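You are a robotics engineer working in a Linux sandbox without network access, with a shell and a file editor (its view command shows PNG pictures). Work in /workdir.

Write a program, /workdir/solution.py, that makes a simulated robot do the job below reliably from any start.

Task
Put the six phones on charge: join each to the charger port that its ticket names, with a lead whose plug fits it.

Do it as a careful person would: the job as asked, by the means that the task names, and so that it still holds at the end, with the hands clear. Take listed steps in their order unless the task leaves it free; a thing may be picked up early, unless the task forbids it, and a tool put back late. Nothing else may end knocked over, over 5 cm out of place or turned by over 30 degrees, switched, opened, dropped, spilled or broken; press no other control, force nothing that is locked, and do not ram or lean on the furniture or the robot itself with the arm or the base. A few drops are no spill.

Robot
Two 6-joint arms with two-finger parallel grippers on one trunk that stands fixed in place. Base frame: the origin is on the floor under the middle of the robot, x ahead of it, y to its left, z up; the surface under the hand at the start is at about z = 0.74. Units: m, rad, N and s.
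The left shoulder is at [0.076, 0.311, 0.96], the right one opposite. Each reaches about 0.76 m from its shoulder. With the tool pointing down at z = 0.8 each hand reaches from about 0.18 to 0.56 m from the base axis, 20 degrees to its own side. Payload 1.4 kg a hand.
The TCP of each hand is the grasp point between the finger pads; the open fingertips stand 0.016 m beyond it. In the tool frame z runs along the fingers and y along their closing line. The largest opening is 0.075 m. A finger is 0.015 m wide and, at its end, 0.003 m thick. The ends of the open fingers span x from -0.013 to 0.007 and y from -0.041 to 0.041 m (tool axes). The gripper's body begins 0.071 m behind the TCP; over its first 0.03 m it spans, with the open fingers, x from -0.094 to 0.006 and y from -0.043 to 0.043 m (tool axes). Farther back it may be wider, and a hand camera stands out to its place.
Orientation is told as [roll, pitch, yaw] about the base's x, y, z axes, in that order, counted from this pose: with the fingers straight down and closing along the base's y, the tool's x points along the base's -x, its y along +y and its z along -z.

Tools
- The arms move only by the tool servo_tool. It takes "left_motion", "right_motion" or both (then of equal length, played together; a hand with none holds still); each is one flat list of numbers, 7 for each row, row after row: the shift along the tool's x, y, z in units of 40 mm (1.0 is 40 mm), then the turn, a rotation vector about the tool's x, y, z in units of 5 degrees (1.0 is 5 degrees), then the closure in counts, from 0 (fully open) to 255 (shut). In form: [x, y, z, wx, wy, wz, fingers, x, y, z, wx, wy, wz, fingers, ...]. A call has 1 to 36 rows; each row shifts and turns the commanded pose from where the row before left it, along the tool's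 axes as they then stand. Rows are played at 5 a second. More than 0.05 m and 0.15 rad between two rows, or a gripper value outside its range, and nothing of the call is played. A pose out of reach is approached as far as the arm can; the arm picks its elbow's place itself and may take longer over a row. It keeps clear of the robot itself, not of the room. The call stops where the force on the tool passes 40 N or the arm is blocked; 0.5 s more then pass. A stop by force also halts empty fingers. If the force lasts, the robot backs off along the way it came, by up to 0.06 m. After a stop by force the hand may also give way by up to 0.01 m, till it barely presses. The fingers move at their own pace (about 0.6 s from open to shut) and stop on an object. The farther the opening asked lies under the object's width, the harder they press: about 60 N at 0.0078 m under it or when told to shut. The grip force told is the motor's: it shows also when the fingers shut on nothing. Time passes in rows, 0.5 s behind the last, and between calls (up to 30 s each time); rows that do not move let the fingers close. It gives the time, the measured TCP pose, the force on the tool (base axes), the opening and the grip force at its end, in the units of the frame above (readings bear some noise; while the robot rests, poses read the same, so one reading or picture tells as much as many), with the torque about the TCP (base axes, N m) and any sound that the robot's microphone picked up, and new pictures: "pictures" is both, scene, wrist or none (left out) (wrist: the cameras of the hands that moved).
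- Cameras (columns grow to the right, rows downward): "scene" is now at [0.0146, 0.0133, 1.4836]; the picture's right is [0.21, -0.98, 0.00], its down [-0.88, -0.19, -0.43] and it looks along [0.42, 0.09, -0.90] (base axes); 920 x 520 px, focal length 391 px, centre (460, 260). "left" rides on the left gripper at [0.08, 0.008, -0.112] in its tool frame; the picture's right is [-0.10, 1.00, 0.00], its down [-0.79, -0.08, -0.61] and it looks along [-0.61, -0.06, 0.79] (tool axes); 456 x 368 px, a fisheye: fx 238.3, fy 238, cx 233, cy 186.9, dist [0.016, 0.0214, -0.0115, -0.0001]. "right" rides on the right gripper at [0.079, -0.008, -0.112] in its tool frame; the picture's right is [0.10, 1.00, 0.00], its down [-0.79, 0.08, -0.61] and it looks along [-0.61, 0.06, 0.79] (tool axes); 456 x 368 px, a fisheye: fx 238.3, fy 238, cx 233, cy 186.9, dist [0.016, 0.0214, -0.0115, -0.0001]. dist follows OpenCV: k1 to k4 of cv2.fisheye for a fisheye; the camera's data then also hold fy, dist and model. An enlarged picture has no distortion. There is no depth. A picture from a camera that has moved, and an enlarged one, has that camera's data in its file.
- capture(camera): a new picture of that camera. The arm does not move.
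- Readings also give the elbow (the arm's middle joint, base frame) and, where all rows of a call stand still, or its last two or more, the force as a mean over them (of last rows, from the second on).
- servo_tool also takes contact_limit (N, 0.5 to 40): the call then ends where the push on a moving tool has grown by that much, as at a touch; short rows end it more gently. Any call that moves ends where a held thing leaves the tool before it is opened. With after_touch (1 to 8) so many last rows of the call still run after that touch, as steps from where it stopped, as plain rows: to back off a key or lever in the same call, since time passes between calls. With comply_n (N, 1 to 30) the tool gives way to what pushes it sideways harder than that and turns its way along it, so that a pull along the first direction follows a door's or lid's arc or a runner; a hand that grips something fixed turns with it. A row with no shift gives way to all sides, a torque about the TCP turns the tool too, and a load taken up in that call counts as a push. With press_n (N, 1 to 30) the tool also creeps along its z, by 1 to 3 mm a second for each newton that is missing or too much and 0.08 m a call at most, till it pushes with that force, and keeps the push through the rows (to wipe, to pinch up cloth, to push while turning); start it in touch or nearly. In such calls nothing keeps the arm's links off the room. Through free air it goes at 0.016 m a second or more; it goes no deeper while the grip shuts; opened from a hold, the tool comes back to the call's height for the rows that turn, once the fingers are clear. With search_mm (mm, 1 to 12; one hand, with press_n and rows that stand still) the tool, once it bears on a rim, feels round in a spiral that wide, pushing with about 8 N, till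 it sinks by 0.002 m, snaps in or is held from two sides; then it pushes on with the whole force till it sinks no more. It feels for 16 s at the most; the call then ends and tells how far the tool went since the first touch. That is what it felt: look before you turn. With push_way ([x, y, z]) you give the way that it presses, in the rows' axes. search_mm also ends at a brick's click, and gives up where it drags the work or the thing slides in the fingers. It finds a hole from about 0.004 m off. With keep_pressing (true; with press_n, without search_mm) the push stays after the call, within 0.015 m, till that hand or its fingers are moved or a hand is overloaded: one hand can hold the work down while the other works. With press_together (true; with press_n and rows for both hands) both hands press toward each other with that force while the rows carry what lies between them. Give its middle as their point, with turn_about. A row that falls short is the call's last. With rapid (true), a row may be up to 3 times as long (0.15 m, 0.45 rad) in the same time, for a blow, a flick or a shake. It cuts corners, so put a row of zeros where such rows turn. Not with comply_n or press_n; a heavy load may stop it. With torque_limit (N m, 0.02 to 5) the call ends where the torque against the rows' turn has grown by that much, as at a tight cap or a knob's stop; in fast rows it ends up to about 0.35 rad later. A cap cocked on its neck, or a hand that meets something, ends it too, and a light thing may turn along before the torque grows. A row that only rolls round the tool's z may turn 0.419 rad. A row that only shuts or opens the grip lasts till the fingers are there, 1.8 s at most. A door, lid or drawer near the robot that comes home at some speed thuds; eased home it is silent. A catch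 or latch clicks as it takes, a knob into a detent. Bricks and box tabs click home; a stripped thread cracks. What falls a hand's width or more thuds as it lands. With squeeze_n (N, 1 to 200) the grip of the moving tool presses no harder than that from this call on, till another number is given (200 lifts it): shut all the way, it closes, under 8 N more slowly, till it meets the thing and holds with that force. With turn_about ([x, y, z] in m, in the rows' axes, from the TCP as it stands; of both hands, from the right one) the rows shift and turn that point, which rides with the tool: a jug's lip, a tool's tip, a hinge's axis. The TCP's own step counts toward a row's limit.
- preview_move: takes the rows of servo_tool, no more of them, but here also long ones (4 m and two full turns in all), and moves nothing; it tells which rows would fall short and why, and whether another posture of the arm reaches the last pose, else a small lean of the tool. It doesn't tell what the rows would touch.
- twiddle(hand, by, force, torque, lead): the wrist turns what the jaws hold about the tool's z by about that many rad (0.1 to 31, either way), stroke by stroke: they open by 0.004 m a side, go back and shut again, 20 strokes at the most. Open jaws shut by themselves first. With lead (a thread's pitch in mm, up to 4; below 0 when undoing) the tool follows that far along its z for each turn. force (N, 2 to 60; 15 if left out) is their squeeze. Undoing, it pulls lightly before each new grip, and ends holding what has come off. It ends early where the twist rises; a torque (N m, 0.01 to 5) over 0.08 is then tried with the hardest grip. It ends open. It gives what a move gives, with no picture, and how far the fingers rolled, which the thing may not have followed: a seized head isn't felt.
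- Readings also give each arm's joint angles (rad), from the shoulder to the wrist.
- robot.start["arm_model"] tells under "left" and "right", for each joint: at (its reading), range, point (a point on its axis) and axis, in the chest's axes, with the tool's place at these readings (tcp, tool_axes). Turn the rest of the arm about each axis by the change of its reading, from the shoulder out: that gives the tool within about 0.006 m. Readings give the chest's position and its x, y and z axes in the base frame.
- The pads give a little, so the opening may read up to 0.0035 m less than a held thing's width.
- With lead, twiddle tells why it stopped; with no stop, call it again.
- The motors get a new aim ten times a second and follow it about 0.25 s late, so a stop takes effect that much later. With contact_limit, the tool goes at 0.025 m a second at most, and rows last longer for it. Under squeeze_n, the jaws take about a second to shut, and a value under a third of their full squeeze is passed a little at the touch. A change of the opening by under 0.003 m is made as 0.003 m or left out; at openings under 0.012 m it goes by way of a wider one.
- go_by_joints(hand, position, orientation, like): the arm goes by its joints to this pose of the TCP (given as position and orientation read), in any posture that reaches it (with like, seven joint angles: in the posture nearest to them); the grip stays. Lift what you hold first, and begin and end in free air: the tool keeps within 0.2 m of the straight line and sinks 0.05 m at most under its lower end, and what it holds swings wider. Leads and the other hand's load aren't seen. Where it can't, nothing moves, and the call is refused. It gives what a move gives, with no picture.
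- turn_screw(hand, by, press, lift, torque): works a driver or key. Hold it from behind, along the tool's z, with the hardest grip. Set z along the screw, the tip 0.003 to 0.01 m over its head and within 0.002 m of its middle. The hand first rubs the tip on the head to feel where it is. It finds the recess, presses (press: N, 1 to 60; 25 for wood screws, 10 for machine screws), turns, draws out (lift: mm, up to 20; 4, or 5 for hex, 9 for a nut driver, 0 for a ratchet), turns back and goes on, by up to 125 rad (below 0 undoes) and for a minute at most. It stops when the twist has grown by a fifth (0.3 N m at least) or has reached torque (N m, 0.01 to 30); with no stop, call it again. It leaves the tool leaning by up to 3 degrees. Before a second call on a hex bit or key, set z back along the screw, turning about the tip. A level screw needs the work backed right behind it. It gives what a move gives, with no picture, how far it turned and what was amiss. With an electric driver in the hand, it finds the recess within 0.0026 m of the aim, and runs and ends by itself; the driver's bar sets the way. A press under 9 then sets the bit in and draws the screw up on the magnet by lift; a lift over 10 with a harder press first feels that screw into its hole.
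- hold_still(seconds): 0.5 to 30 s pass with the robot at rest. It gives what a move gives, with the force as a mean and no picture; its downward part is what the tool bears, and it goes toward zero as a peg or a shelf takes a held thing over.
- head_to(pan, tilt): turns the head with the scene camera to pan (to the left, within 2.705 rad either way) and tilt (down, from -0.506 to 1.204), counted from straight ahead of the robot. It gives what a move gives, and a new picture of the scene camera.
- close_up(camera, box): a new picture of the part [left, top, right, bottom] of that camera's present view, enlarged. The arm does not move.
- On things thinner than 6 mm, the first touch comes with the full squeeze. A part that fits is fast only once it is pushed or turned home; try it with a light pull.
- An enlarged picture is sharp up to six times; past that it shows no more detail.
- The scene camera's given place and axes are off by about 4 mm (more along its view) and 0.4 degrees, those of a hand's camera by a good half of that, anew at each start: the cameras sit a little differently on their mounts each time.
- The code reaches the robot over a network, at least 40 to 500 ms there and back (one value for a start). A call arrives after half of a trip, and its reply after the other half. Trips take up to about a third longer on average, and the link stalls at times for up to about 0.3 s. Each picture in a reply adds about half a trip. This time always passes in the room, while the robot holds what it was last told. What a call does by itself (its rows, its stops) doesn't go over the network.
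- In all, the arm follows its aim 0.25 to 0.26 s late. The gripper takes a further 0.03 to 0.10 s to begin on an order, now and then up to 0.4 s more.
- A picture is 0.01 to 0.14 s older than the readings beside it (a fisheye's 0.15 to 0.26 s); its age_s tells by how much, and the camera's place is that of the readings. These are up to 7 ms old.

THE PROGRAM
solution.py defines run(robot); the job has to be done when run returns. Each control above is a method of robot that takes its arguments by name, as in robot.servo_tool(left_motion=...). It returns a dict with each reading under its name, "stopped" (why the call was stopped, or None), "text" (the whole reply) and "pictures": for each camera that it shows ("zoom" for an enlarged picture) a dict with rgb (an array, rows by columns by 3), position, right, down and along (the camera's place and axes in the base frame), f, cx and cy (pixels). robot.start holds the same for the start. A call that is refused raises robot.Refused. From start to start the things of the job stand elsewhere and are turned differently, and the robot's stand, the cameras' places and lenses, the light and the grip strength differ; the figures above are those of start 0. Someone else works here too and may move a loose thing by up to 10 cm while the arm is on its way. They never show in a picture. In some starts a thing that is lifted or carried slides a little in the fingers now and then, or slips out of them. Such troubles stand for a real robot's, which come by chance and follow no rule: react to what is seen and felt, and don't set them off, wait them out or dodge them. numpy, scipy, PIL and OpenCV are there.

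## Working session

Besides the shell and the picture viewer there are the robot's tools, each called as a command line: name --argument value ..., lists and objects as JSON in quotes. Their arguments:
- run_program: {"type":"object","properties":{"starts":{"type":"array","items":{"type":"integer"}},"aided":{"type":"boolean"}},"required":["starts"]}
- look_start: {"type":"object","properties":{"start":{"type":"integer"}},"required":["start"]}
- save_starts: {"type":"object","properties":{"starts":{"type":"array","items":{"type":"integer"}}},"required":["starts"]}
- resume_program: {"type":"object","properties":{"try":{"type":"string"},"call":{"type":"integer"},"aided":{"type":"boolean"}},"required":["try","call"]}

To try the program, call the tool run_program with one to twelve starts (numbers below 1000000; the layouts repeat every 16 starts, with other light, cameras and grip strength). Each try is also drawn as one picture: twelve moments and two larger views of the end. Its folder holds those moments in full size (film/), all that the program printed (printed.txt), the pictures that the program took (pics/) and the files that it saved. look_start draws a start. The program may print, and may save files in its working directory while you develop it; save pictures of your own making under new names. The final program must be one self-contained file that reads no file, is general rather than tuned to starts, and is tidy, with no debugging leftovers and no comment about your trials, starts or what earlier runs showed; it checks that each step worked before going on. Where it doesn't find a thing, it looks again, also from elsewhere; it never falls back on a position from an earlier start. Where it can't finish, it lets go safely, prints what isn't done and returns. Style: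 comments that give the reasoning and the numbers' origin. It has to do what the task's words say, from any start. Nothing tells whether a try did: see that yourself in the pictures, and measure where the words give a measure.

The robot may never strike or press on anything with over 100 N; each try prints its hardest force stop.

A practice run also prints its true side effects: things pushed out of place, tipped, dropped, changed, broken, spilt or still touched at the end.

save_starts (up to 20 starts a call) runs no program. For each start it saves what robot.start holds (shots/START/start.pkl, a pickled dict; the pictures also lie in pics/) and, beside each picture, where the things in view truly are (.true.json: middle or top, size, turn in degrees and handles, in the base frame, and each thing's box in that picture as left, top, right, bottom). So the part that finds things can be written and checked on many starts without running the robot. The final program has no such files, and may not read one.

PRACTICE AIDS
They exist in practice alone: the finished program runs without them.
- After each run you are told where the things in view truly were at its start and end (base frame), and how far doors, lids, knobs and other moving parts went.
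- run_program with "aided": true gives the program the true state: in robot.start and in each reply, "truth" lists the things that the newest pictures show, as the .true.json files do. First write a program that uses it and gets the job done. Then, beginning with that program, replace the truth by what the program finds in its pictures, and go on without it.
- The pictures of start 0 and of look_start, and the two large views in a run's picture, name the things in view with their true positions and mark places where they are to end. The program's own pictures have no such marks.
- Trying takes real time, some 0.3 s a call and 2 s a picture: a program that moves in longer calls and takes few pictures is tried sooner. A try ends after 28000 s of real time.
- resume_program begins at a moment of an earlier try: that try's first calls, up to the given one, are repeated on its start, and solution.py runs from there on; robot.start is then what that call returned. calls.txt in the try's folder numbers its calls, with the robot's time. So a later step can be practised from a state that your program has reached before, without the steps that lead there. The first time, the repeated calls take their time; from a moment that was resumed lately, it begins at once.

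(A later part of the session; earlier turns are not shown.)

View /workdir/v/a.png

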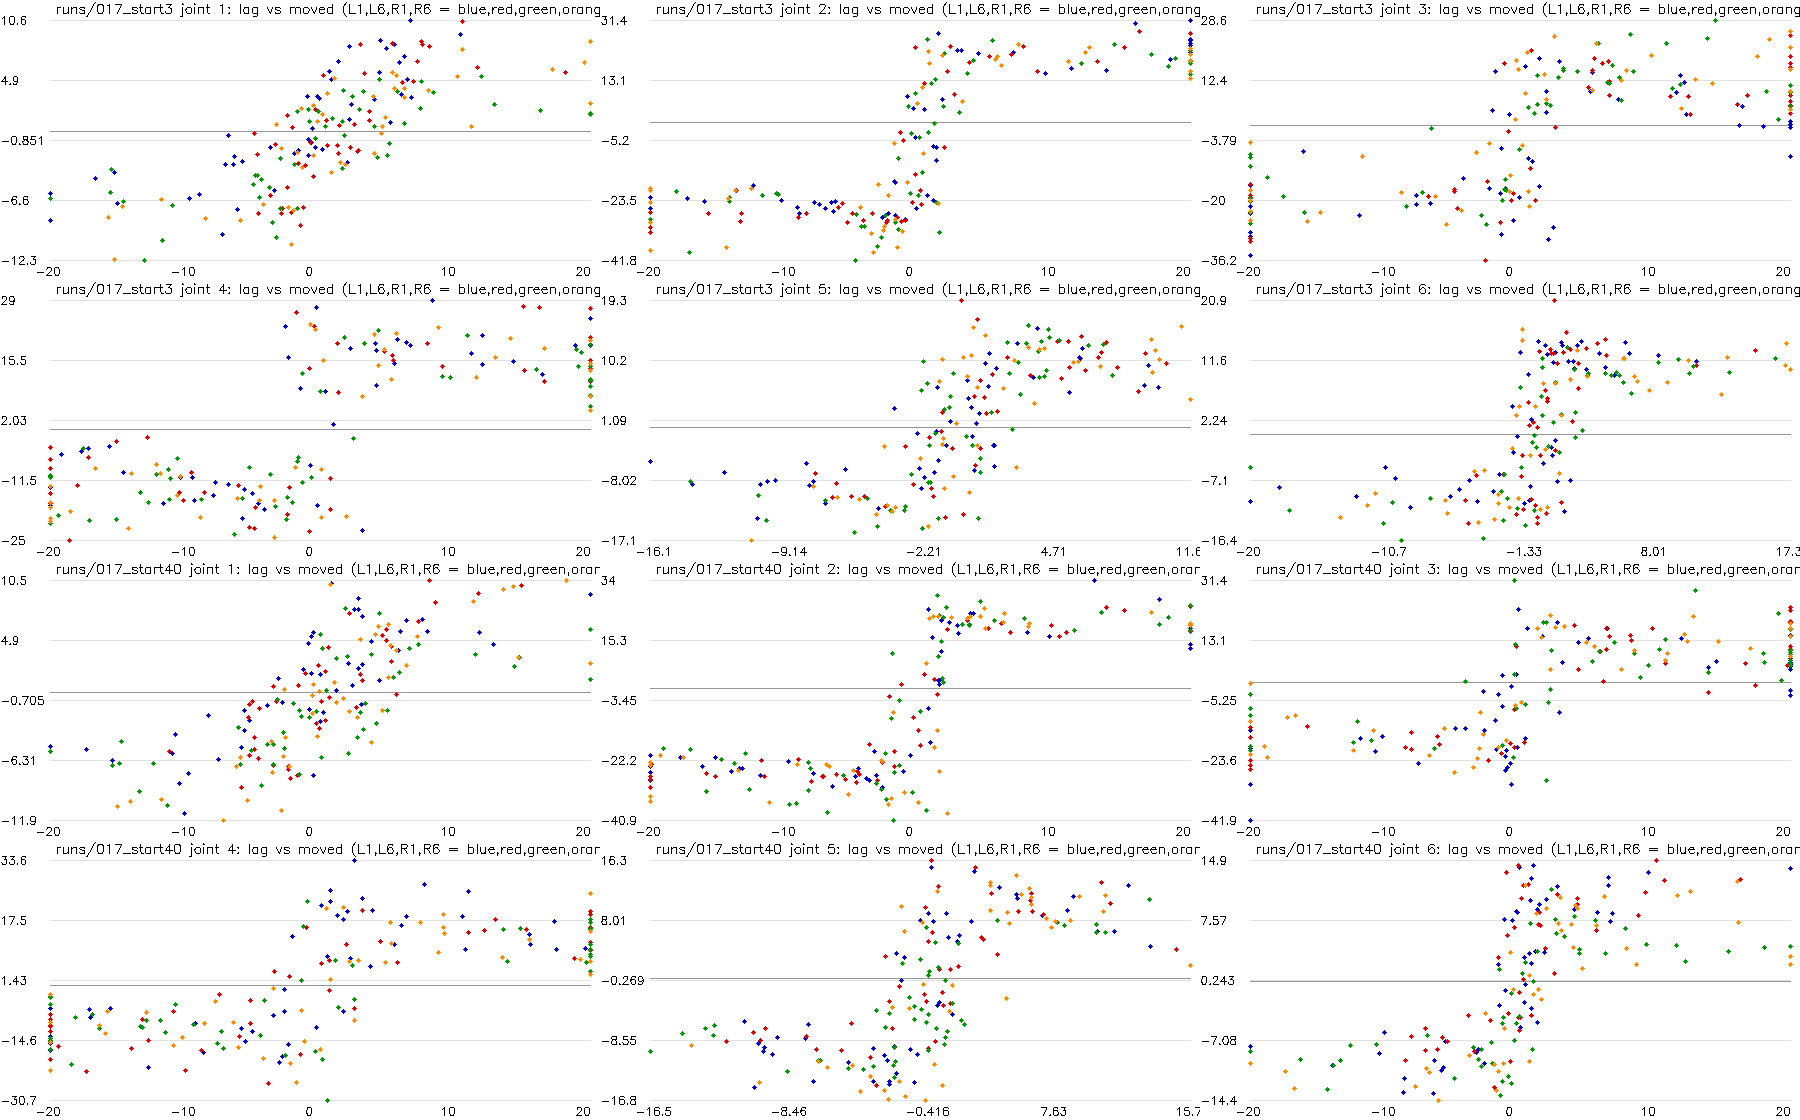

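```bash
cd /workdir && ls && ls src dev && wc -l src/* && cat src/a_geom.py src/b_station.py
```

```text
dev
pics
runs
shots
solution.py
src
start0
v
dev:
__pycache__
ba.pkl
ba.py
ba0.py
ba2.py
ba3.pkl
ba3.py
build.py
cmd_left.pkl
cmd_left_a.pkl
cmd_left_b.pkl
cmd_right.pkl
cmd_right_a.pkl
cmd_right_b.pkl
dbg.py
exp.py
geo.py
kfit.py
kfit2.py
mont.py
plot.py
rec.py
replay.py
sol.py
t1.py
t2.py
t3.py
t4.py
t5.py
t6.py
xs.pkl

src:
a_geom.py
b_station.py
c_scene.py
d_plugs.py
e_arm.py
  170 src/a_geom.py
  123 src/b_station.py
  124 src/c_scene.py
  133 src/d_plugs.py
  219 src/e_arm.py
  769 total
"""Put six phones on charge.

HEADER
"""
import cv2
import numpy as np
from scipy import ndimage
from scipy.optimize import linear_sum_assignment
from scipy.spatial.transform import Rotation

DEG = np.pi / 180
X, Y, Z = np.eye(3)


class Setback(Exception):
    """A step did not work out; the hand has to let go and the table be looked at anew."""


# ---------------------------------------------------------------- geometry

def rigid(shift=(0, 0, 0), turn=np.eye(3)):
    pose = np.eye(4)
    pose[:3, :3], pose[:3, 3] = turn, shift
    return pose


def turned(axis, angle):
    return rigid(turn=Rotation.from_rotvec(np.multiply(axis, angle)).as_matrix())


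def motion(six):
    """The pose that a shift and a rotation vector stand for."""
    return rigid(six[:3], Rotation.from_rotvec(six[3:]).as_matrix())


def as_six(pose):
    return np.r_[pose[:3, 3], Rotation.from_matrix(pose[:3, :3]).as_rotvec()]


def inverse(pose):
    return rigid(-pose[:3, :3].T @ pose[:3, 3], pose[:3, :3].T)


def carry(pose, points):
    return np.asarray(points, float) @ pose[:3, :3].T + pose[:3, 3]


def between(start, end, part):
    """The pose so far along the straight way from start to end."""
    return start @ motion(as_six(inverse(start) @ end) * part)


def heading(pose):
    return np.arctan2(pose[1, 0], pose[0, 0])


def spread(mm, degrees):
    """Covariance of a pose from the standard deviations of its shifts and turns."""
    return np.diag(np.r_[np.ones(3) * mm, np.ones(3) * degrees * DEG] ** 2)


def corners(xs, ys, zs):
    return np.array([(x, y, z) for x in xs for y in ys for z in zs], float)


# ---------------------------------------------------------------- pictures

class View:
    """A pinhole picture. `told` is the camera's pose as the robot gives it, `pose` the best
    guess of it in the station frame; its axes are the picture's right, down and along."""

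    def __init__(self, picture, correction=np.eye(4)):
        self.rgb = picture["rgb"].astype(np.float32)
        self.f = picture["f"]
        self.centre = np.array([picture["cx"], picture["cy"]]) - 0.5
        self.size = np.array(self.rgb.shape[1::-1])
        self.told = camera_pose(picture)
        self.pose = correction @ self.told

    def pixels(self, seen):
        """Pixels of points given in the camera's frame."""
        return self.centre + self.f * seen[..., :2] / np.maximum(seen[..., 2:], 1.0)

    def project(self, points):
        return self.pixels(carry(inverse(self.pose), points))

    def inside(self, pixels, margin=0):
        return np.all((pixels >= margin) & (pixels <= self.size - 1 - margin), axis=-1)

    def cover(self, solids):
        """Mask of what convex solids hide; each is given by its corners in the station frame."""
        mask = np.zeros(self.rgb.shape[:2], np.uint8)
        for solid in solids:
            cv2.fillConvexPoly(mask, cv2.convexHull(self.project(solid).round().astype(np.int32)), 1)
        return mask


def camera_pose(picture):
    axes = np.column_stack([picture["right"], picture["down"], picture["along"]])
    return rigid(1000 * np.asarray(picture["position"]), Rotation.from_matrix(axes).as_matrix())


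def sample(image, pixels):
    pixels = pixels.astype(np.float32)
    return cv2.remap(image, pixels[..., 0], pixels[..., 1], cv2.INTER_LINEAR, borderMode=cv2.BORDER_REPLICATE)


def lattice(xs, ys, zs):
    """Points of a plane, one of the three being a single number; rows and columns as given."""
    return np.stack(np.meshgrid(xs, ys, zs, indexing="ij"), -1).squeeze()


def flatten(views, points):
    """Picture of a lattice of points, each from the view that has it farthest from its border."""
    image = np.zeros(points.shape[:2] + (3,), np.float32)
    best = np.zeros(points.shape[:2])
    for view in views:
        pixels = view.project(points)
        room = np.minimum(pixels, view.size - 1 - pixels).min(-1)
        image[room > best] = sample(view.rgb, pixels)[room > best]
        best = np.maximum(best, room)
    return image


def profiles(image, pixels, normals, reach):
    """The image along each normal, in steps of a pixel, averaged a little along the edge."""
    line = pixels[:, None] + normals[:, None] * np.arange(-reach, reach + 1)[:, None]
    side = normals[:, None, ::-1] * (1, -1)
    return np.mean([sample(image, line + side * k) for k in (-1.5, 0, 1.5)], axis=0)


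def steepest(slope, fit_to_be_edge, reach):
    """Offset of the steepest allowed place within reach of each profile's middle; nan for none."""
    offsets = np.arange(slope.shape[1]) - slope.shape[1] // 2
    before, after = np.roll(slope, 1, 1), np.roll(slope, -1, 1)
    peak = (slope >= before) & (slope > after) & fit_to_be_edge & (np.abs(offsets) <= reach)
    worth = np.where(peak, slope / (1 + (offsets / reach) ** 2), 0)
    at = np.arange(len(slope)), worth.argmax(1)
    vertex = (before[at] - after[at]) / np.minimum(2 * (before[at] + after[at] - 2 * slope[at]), -1e-6)
    return np.where(worth[at] > 0, offsets[at[1]] + vertex, np.nan)


def fit_pose(view, guess, doubt, outline, find, reaches, noise, change=np.zeros(6)):
    """Fit a thing's edges to a picture, by robust least squares with the guess as a prior.

    guess: the thing's pose in the camera's frame; doubt: its covariance, in the thing's frame.
    outline(pose) gives points on edges (thing's frame), their normals in the picture and tags;
    find(pixels, normals, tags, reach) how far along its normal each edge is seen.
    reaches: how far to look in each round (mm); noise: the error of one such sighting (mm).
    Returns the correction of the guess, its covariance, the points and which of them agree.
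    """
    prior = np.linalg.inv(doubt)
    for reach in reaches:
        pose = guess @ motion(change)
        points, normals, tags = outline(pose)
        if len(points) == 0:
            return change, doubt, points, np.zeros(0, bool)
        seen = carry(pose, points)
        scale = view.f / seen[:, 2]
        offsets = find(view.pixels(seen), normals, tags, max(2, round(reach * np.median(scale))))
        found = np.isfinite(offsets)
        across = np.c_[normals, -np.sum(normals * seen[:, :2], 1) / seen[:, 2]] @ pose[:3, :3]
        slopes = np.c_[across, np.cross(points, across)]
        wanted = np.nan_to_num(offsets) / scale + slopes @ change
        fine = max(0.15, 0.5 / np.median(scale))  # neither model nor picture is better than this
        for width in np.maximum(fine, reach * np.array([1, 0.5, 0.3, 0.2, 0.2])):
            weights = found / (1 + ((wanted - slopes @ change) / width) ** 2) / noise ** 2
            known = prior + slopes.T @ (slopes * weights[:, None])
            change = np.linalg.solve(known, slopes.T @ (weights * wanted))
    return change, np.linalg.inv(known), points, found & (np.abs(wanted - slopes @ change) < 2.5 * fine)


# ---------------------------------------------------------------- the station

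# Sizes of the equipment, measured from pictures.
PORT_HEIGHT = 30.0                       # every port, on the charger and on the cradled phones
PORT_PITCH = 34.0
CHARGER_TOP, CHARGER_HALF = 50.0, 106.0
NUMBER_X, NUMBER_HALF = 21.85, (16.5, 14.0)  # black number plates on the charger's top
PHONE_TOP = 36.7
TICKET_HALF = (20.1, 19.1)
OPENING = {"wide": (6.7, 2.9), "small": (4.5, 1.45), "pin": (1.9, 1.9)}  # half width, half height


class Port:
    def __init__(self, name, kind, y):
        self.name, self.kind = name, kind
        self.place = np.array([0.0, y, PORT_HEIGHT])

    def edges(self):
        half_width, half_height = OPENING[self.kind]
        if self.kind != "pin":
            return panel_edges(self.place, Y * half_width, Z * half_height, 1)
        angles = np.arange(16) * np.pi / 8
        out = np.outer(np.cos(angles), Y) + np.outer(np.sin(angles), Z)
        return np.hstack([self.place + out * half_width, out, np.cross(out, X), np.ones((16, 1))])


def panel_edges(middle, first, second, sign):
    """Samples of a rectangle's edges, kept off its corners: rows of point, outward direction,
    direction along the edge, and +1 where the outside is the brighter side, else -1."""
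    rows = []
    for out, along in ((first, second), (-first, second), (second, first), (-second, first)):
        length = np.linalg.norm(along)
        for part in np.linspace(-0.65, 0.65, 7 if length > 4 else 4):
            rows.append(np.r_[middle + out + part * along, out / np.linalg.norm(out), along / length, sign])
    return np.array(rows)


class Station:
    """The charger and the phones in a row with it, as edges that a camera can be located by."""

    def __init__(self):
        self.charger = [Port(f"charger port {k + 1}", "wide", (2.5 - k) * PORT_PITCH) for k in range(6)]
        self.phones = []   # their ports
        self.tickets = []  # middles, in the order of the phones

    def edges(self):
        plates = [panel_edges(np.array([NUMBER_X, port.place[1], CHARGER_TOP]),
                              X * NUMBER_HALF[0], Y * NUMBER_HALF[1], 1) for port in self.charger]
        tickets = [panel_edges(middle, X * TICKET_HALF[0], Y * TICKET_HALF[1], -1) for middle in self.tickets]
        return np.vstack(plates + tickets + [port.edges() for port in self.charger + self.phones])

    def locate(self, view, doubt, hidden=()):
        """Correct view.pose by the edges in sight. Returns the covariance left and the number
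        of edge samples that agree, with the share that they make up of those in sight."""
        edges = self.edges()
        mask = view.cover(hidden)
        pixels = view.project(edges[:, :3])
        edges = edges[view.inside(pixels, 5) & (sample(mask, pixels[None])[0] == 0)]
        if len(edges) < 8:
            return doubt, 0, 0.0
        guess = inverse(view.pose)
        change, left, _, agree = fit_edges(view, guess, edges, doubt, (3.0, 2.0, 1.2, 0.7, 0.5),
                                           rough_change(view, edges, doubt))
        view.pose = inverse(guess @ motion(change))
        return left, agree.sum(), agree.mean()


def edge_normals(view, pose, edges):
    """Pixels of edge samples and their normals in the picture, pointing to the brighter side."""
    pixels, out, along = (view.pixels(carry(pose, edges[:, :3] + 0.1 * step))
                          for step in (0, edges[:, 3:6], edges[:, 6:9]))
    normals = (along - pixels)[:, ::-1] * (1, -1)
    normals *= (np.sign(np.sum(normals * (out - pixels), 1)) * edges[:, 9])[:, None]
    return pixels, normals / (np.linalg.norm(normals, axis=1, keepdims=True) + 1e-12)


def fit_edges(view, guess, edges, doubt, reaches, change=np.zeros(6)):
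    grey = view.rgb.mean(2)

    def outline(pose):
        return edges[:, :3], edge_normals(view, pose, edges)[1], None

    def find(pixels, normals, _, reach):
        line = profiles(grey, pixels, normals, reach + 4)
        slope = ndimage.gaussian_filter1d(line, 1.0, order=1)
        return steepest(slope, slope > 2.0 + 0.03 * line, reach)  # well above the cameras' grain

    return fit_pose(view, guess, doubt, outline, find, reaches, 0.4, change)


def rough_change(view, edges, doubt):
    """Where the edges fit the picture best, of all shifts, rolls and distances that the doubt allows.
    The search is done at one pixel to the millimetre."""
    guess, points = inverse(view.pose), edges[:, :3]
    middle, ahead = points.mean(0), view.pose[:3, 2]
    shrink = min(1.0, carry(guess, middle)[2] / view.f)
    slopes = np.stack([(view.pixels(carry(guess @ motion(step), points)) - view.project(points)) / 1e-4
                       for step in 1e-4 * np.eye(6)], -1)
    reach = int(np.clip(3 * shrink * np.sqrt(np.trace(slopes.mean(0) @ doubt @ slopes.mean(0).T)), 3, 45))
    roll_steps = int(2.5 * np.sqrt(ahead @ doubt[3:, 3:] @ ahead) / DEG)
    towards = np.r_[ahead, np.cross(middle, ahead)]
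    range_step = 0.025 * carry(guess, middle)[2]
    range_steps = int(2.5 * np.sqrt(towards @ doubt @ towards) / range_step)

    grey = np.log(cv2.resize(view.rgb.mean(2), None, fx=shrink, fy=shrink, interpolation=cv2.INTER_AREA) + 40)
    rise = np.stack([ndimage.gaussian_filter(grey, 1.0, order=order) for order in ((0, 1), (1, 0))], -1)
    rise = np.pad(np.clip(rise, -0.1, 0.1), ((2 * reach,) * 2, (2 * reach,) * 2, (0, 0)))
    windows = np.lib.stride_tricks.sliding_window_view(rise, (2 * reach + 1,) * 2, axis=(0, 1))
    best, wanted = -np.inf, None
    for roll in np.arange(-roll_steps, roll_steps + 1) * DEG:
        for farther in np.arange(-range_steps, range_steps + 1) * range_step:
            pose = guess @ rigid(middle + ahead * farther) @ turned(ahead, roll) @ rigid(-middle)
            pixels, normals = edge_normals(view, pose, edges)
            u, v = np.clip(((pixels + 0.5) * shrink).astype(int) + reach, 0, np.array(windows.shape[1::-1]) - 1).T
            score = np.tensordot(normals.astype(np.float32), windows[v, u], 2)
            if score.max() > best:
                shift = np.array(np.unravel_index(score.argmax(), score.shape)[::-1]) - reach
                best, wanted = score.max(), pixels + shift / shrink
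    slopes, weight = slopes.reshape(-1, 6), 10 * shrink ** 2 / len(points)
    return np.linalg.solve(np.linalg.inv(doubt) + weight * slopes.T @ slopes,
                           weight * slopes.T @ (wanted - view.project(points)).ravel())
```

```bash
cd /workdir && cat src/c_scene.py src/d_plugs.py
```

```text
# ---------------------------------------------------------------- the head camera

MAT_IN_BASE = 740.0  # the task gives the height of the surface


def best_match(image, template):
    """Score and middle (row, column) of the place where a template fits an image best."""
    score = cv2.matchTemplate(image, template.astype(np.float32), cv2.TM_CCOEFF_NORMED)
    at = np.unravel_index(score.argmax(), score.shape)
    return score[at], np.array(at) + (np.array(template.shape) - 1) / 2


def find_charger(view):
    """Pose of the station in the base frame, from the white top with its six black plates."""
    step = 2.0
    plan = lattice(np.arange(-10, 75, step), np.arange(-116, 117, step), CHARGER_TOP)
    template = (plan[..., 0] > -30) & (np.abs(plan[..., 1]) < CHARGER_HALF)
    on_plate = np.abs(plan[..., 1] % PORT_PITCH - PORT_PITCH / 2) < NUMBER_HALF[1]
    template = template * (1 - 0.7 * (on_plate & (np.abs(plan[..., 0] - NUMBER_X) < NUMBER_HALF[0])))
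    field = lattice(np.arange(-450, 450, step), np.arange(-550, 550, step), CHARGER_TOP)
    found = []
    for yaw in np.arange(-30, 31, 2) * DEG:
        frame = rigid((500, 0, MAT_IN_BASE)) @ turned(Z, yaw)
        score, at = best_match(flatten([view], carry(frame, field)).mean(2), template)
        found.append((score, frame @ rigid(field[0, 0] + np.r_[at * step, 0] - plan.mean((0, 1)))))
    score, pose = max(found, key=lambda pair: pair[0])
    return pose if score > 0.55 else None


def glyph(image):
    """The largest bright blot of a grey image, cut out and scaled to a common size."""
    labels, _ = ndimage.label(image > (np.percentile(image, 5) + np.percentile(image, 95)) / 2)
    largest = 1 + np.bincount(labels.ravel())[1:].argmax()
    rows, columns = ndimage.find_objects(labels)[largest - 1]
    middle, half = (columns.start + columns.stop - 1) / 2, (rows.stop - rows.start) * 0.35
    grid = lattice(np.linspace(rows.start, rows.stop - 1, 40), np.linspace(middle - half, middle + half, 28), 0)
    shape = cv2.GaussianBlur(sample((labels == largest).astype(np.float32), grid[..., 1::-1]), (0, 0), 1.0)
    shape -= shape.mean()
    return shape.ravel() / np.linalg.norm(shape)


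class Head:
    """The scene camera: surveys the station once and shows the mat whenever it is asked to."""

    def __init__(self, robot):
        self.robot = robot
        self.station = Station()
        self.overview = None
        self.correction = np.eye(4)  # from the base frame, as this camera has it, to the station frame
        self.jobs = []               # (a phone's port, the charger port that its ticket names)

    def zoom(self, point, width):
        """An enlarged picture that is about so many mm wide at a point."""
        self.overview.pose = self.correction @ self.overview.told
        size = self.overview.size
        half = np.maximum(width / 2 * self.overview.f / carry(inverse(self.overview.pose), point)[2], size[0] / 12)
        half = half * size / size[0]
        middle = np.clip(self.overview.project(point), half, size - half)
        box = [int(v) for v in np.r_[middle - half, middle + half]]
        return View(self.robot.close_up(camera="scene", box=box)["pictures"]["zoom"], self.correction)

    def survey(self):
        """Find the charger, the phones and their ports, and read the tickets."""
        for pan, tilt in ((0.0, 0.95), (0.0, 0.85), (0.25, 0.95), (-0.25, 0.95), (0.0, 1.1)):
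            self.overview = View(self.robot.head_to(pan=pan, tilt=tilt)["pictures"]["scene"])
            pose = find_charger(self.overview)
            if pose is None:
                continue
            self.station, self.correction = Station(), inverse(pose)
            self.register(self.zoom((20, 0, 40), 300), spread((6, 6, 6), (0.5, 0.5, 2)))
            views = [self.zoom((40, y, 40), 360) for y in (270, 0, -270)]
            self.find_phones(views)
            if len(self.station.phones) == 6 and self.read_tickets(views):
                return True
        return False

    def register(self, view, doubt):
        _, count, _ = self.station.locate(view, doubt)
        if count > 100:
            self.correction = view.pose @ inverse(view.told)

    def find_phones(self, views):
        """Each yellow ticket marks a phone; its port is in the end face, in line with the ticket."""
        plan = lattice(np.arange(10, 130, 0.5), np.arange(-440, 440, 0.5), PHONE_TOP)
        image = flatten(views, plan)
        yellow = image[..., :2].min(2) - image[..., 2]
        labels, _ = ndimage.label(ndimage.binary_fill_holes(yellow > 0.5 * np.percentile(yellow, 97)))
        for rows, columns in reversed(sorted(ndimage.find_objects(labels), key=lambda box: box[1].start)):
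            patch = plan[rows, columns].reshape(-1, 3)
            if np.abs(np.ptp(patch, axis=0)[:2] / 2 - TICKET_HALF).max() > 2.5:
                continue
            ticket = patch.mean(0)
            view = max(views, key=lambda v: -abs(v.project(ticket)[0] - v.size[0] / 2))
            port = self.find_port(view, ticket[1], len(self.station.phones) + 1)
            edges = panel_edges(ticket, X * TICKET_HALF[0], Y * TICKET_HALF[1], -1)
            shift = fit_edges(view, inverse(view.pose), edges, spread((2, 2, 0.01), 0.001), (1.5, 0.7))[0]
            self.station.phones.append(port)
            self.station.tickets.append(ticket + shift[:3])

    @staticmethod
    def find_port(view, y, number):
        """A dark opening in a light rim: flat for a small plug, round for a pin."""
        step = 0.2
        face = lattice(0, np.arange(-12, 12.1, step), np.arange(-6, 6.1, step))
        image = flatten([view], face + (0, y, PORT_HEIGHT)).min(2)
        near = np.abs(lattice(0, np.arange(-7, 7.1, step), np.arange(-3.6, 3.7, step))[..., 1:])
        outside = {"small": (near - OPENING["small"]).max(2), "pin": np.linalg.norm(near, axis=2) - OPENING["pin"][0]}
        matches = {kind: best_match(image, ndimage.gaussian_filter((gap > 0) * (0.4 + 0.6 * (gap < 0.7)), 2))
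                   for kind, gap in outside.items()}
        kind = max(matches, key=lambda k: matches[k][0])
        return Port(f"phone {number} from the left", kind, y + face[0, 0, 1] + matches[kind][1][0] * step)

    def read_tickets(self, views):
        """The tickets are in the type of the charger's own numbers, which so serve as patterns."""
        numbers = [glyph(flatten(views, lattice(np.arange(15, -15, -0.3), np.arange(12, -12, -0.3), 0)
                                 + (NUMBER_X, port.place[1], CHARGER_TOP)).mean(2)) for port in self.station.charger]
        written = [glyph(-flatten(views, lattice(np.arange(10, -19.5, -0.3), np.arange(14, -14, -0.3), 0)
                                  + ticket).mean(2)) for ticket in self.station.tickets]
        likeness = np.array(written) @ np.array(numbers).T
        phones, ports = linear_sum_assignment(-likeness)
        self.jobs = [(self.station.phones[i], self.station.charger[j]) for i, j in zip(phones, ports)]
        return likeness[phones, ports].min() > 0.6


# ---------------------------------------------------------------- plugs and leads

class Shape:
    """A kind of plug. Its frame has the origin in the middle of the body's front face, which
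    rests on the port when the plug is home, x along the metal tip and y across the flats."""

    def __init__(self, length, width, height, radius, tip, tip_width, tip_height):
        self.length, self.width, self.height, self.tip = length, width, height, tip
        self.middle = np.array([-length / 2, 0, 0])
        self.body = np.vstack([self.ring(x, width - 2 * bevel, height - 2 * bevel, radius - bevel)
                               for x, bevel in ((0, 0.5), (-0.5, 0), (0.5 - length, 0), (-length, 0.5))])
        self.metal = np.vstack([self.ring(x, tip_width, tip_height * taper, 0.5) for x, taper in
                                ((0, 1), (tip - 3, 1), (tip, 0.5))])
        self.sleeve = np.vstack([self.ring(-length, 5.5, 5.5, 2.75), self.ring(-length - 14, 3.5, 3.5, 1.75)])

    @staticmethod
    def ring(x, width, height, radius):
        """A cross-section with rounded corners."""
        angles = (np.arange(24) + 0.5) * np.pi / 12
        way = np.c_[np.cos(angles), np.sin(angles)]
        return np.c_[np.full(24, x), np.sign(way) * (width / 2 - radius, height / 2 - radius) + way * radius]


SHAPES = {  # measured from pictures
    "wide": Shape(27.0, 16.0, 9.0, 2.7, 10.0, 12.0, 4.5),
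    "small": Shape(23.0, 12.0, 7.5, 2.7, 7.0, 8.3, 2.8),
    "pin": Shape(26.0, 8.0, 8.0, 4.0, 12.0, 3.5, 3.5),
}

# The leads' colours as multiples of the mat's, which takes out the light and the camera's cast.
COLOURS = {
    "black": (0.48, 0.46, 0.45), "white": (1.80, 1.78, 1.72), "teal": (0.50, 1.14, 1.10),
    "pink": (1.72, 1.02, 1.22), "brown": (0.97, 0.71, 0.53), "yellow": (1.70, 1.42, 0.45),
}
OPPONENTS = np.array([1, -0.5 + 0.866j, -0.5 - 0.866j])  # rgb to a plane with grey at 0 and hue as angle


def ramp(value, low, high):
    return np.clip((value - low) / (high - low), 0, 1)


def likeness(rgb, colour):
    """How much pixels, given as multiples of the mat's colour, look like a lead (0 to 1)."""
    light = rgb.mean(-1)
    tint = rgb @ OPPONENTS / (light + 0.1)
    if colour == "black":
        return ramp(light, 0.72, 0.58) * ramp(np.abs(tint), 0.35, 0.22)
    if colour == "white":
        return ramp(light, 1.15, 1.35) * ramp(np.abs(tint), 0.3, 0.2)
    own = np.array(COLOURS[colour])
    tint = tint / (own @ OPPONENTS / (own.mean() + 0.1))
    return ramp(np.abs(tint), 0.3, 0.6) * ramp(np.abs(np.angle(tint)), 17 * DEG, 10 * DEG)


def contrast(rgb, colour):
    """A sum of the channels that is high on a lead; being linear, it keeps blurred edges in place."""
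    if colour in ("black", "white"):
        return rgb.mean(-1) * (1 if colour == "white" else -1)
    own = np.array(COLOURS[colour]) @ OPPONENTS
    return (rgb @ OPPONENTS / own).real


def silhouette(view, pose, points):
    """Samples half a millimetre apart on the outline of a convex solid: the points, in the
    solid's frame, and their outward normals in the picture."""
    seen = carry(pose, points)
    pixels = view.pixels(seen)
    hull = cv2.convexHull(pixels.astype(np.float32), returnPoints=False).ravel()
    hull = np.r_[hull, hull[0]]
    sides = np.diff(pixels[hull], axis=0)
    way = np.r_[0, np.cumsum(np.linalg.norm(sides, axis=1))]
    at = np.arange(0, way[-1], 0.5 * view.f / seen[0, 2])
    normals = sides[np.searchsorted(way, at, "right") - 1][:, ::-1] * (1, -1)
    samples = np.column_stack([np.interp(at, way, points[hull, k]) for k in range(3)])
    return samples, normals / np.linalg.norm(normals, axis=1, keepdims=True)


def fit_plug(view, mat, colour, kind, guess, doubt, reaches):
    """Fit a plug's body to its outline; poses are in the station frame. Returns the pose, its
    covariance and the share of the outline that agrees."""
    rgb = view.rgb / mat

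    def outline(pose):
        points, normals = silhouette(view, pose, SHAPES[kind].body)
        keep = view.inside(view.pixels(carry(pose, points)), 3)
        return points[keep], normals[keep], None

    def find(pixels, normals, _, reach):
        line = profiles(rgb, pixels, normals, reach + 4)
        slope = -ndimage.gaussian_filter1d(contrast(line, colour), 1.0, order=1)
        inner, outer = np.roll(line, 3, 1), np.roll(line, -3, 1)
        if colour == "white":  # the hand's shadow dims it to the mat's grey, so ask only for no tint
            fits = (inner.mean(-1) > 0.6) & (np.abs(inner @ OPPONENTS) < 0.25 * inner.mean(-1))
        elif colour == "black":
            fits = likeness(inner, colour) > 0.5
        else:
            fits = (likeness(inner, colour) > 0.4) & (contrast(outer, colour) < 0.6 * contrast(inner, colour))
        return steepest(slope, fits & (slope > 0.015), reach)

    in_camera = inverse(view.pose) @ guess
    change, left, points, agree = fit_pose(view, in_camera, doubt, outline, find, reaches, 0.5)
    SHOW('plug', view, guess @ motion(change), points, agree)
    return guess @ motion(change), left, agree.mean() if len(agree) else 0.0


def template(kind, yaw):
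    """What a plug that lies on the mat looks like in a plan of 1 mm cells, about its body's middle:
    the lead's colour on the body and the sleeve, and none in a band around the body."""
    shape = SHAPES[kind]
    x, y, _ = np.moveaxis(carry(turned(Z, -yaw), lattice(np.arange(-36, 37), np.arange(-36, 37), 0)), -1, 0)
    beyond = np.maximum(np.abs(x) - shape.length / 2 - 1, np.abs(y) - shape.width / 2)
    body = beyond < -0.5
    sleeve = (x < -shape.length / 2 - 3) & (x > -shape.length / 2 - 19) & (np.abs(y) < 1.6)
    band = (beyond > 2) & (beyond < 5) & ((x > 0) | (np.abs(y) > 4.5))
    return (0.8 * body / body.sum() + 0.2 * sleeve / sleeve.sum() - 1.2 * band / band.sum()).astype(np.float32)


def plug_candidates(mask, kind):
    """Places in a plan where the body of such a plug may lie: (score, row, column, yaw), best first."""
    thick = cv2.distanceTransform((cv2.blur(mask, (3, 3)) > 0.5).astype(np.uint8), cv2.DIST_L2, 5) > 2.9
    padded, found = np.pad(mask, 50), []
    yaws = np.arange(-180, 180, 7.5) * DEG
    templates = [template(kind, yaw) for yaw in yaws]
    for rows, columns in ndimage.find_objects(ndimage.label(ndimage.binary_dilation(thick, iterations=3))[0]):
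        window = padded[rows.start + 10:rows.stop + 90, columns.start + 10:columns.stop + 90]
        score = np.array([cv2.matchTemplate(window, pattern, cv2.TM_CCORR) for pattern in templates])
        top = score.max(0)
        for row, column in zip(*np.nonzero((top == ndimage.maximum_filter(top, 13)) & (top > 0.35))):
            found.append((top[row, column], rows.start + row - 4, columns.start + column - 4,
                          yaws[score[:, row, column].argmax()]))
    return sorted(found, reverse=True)
```

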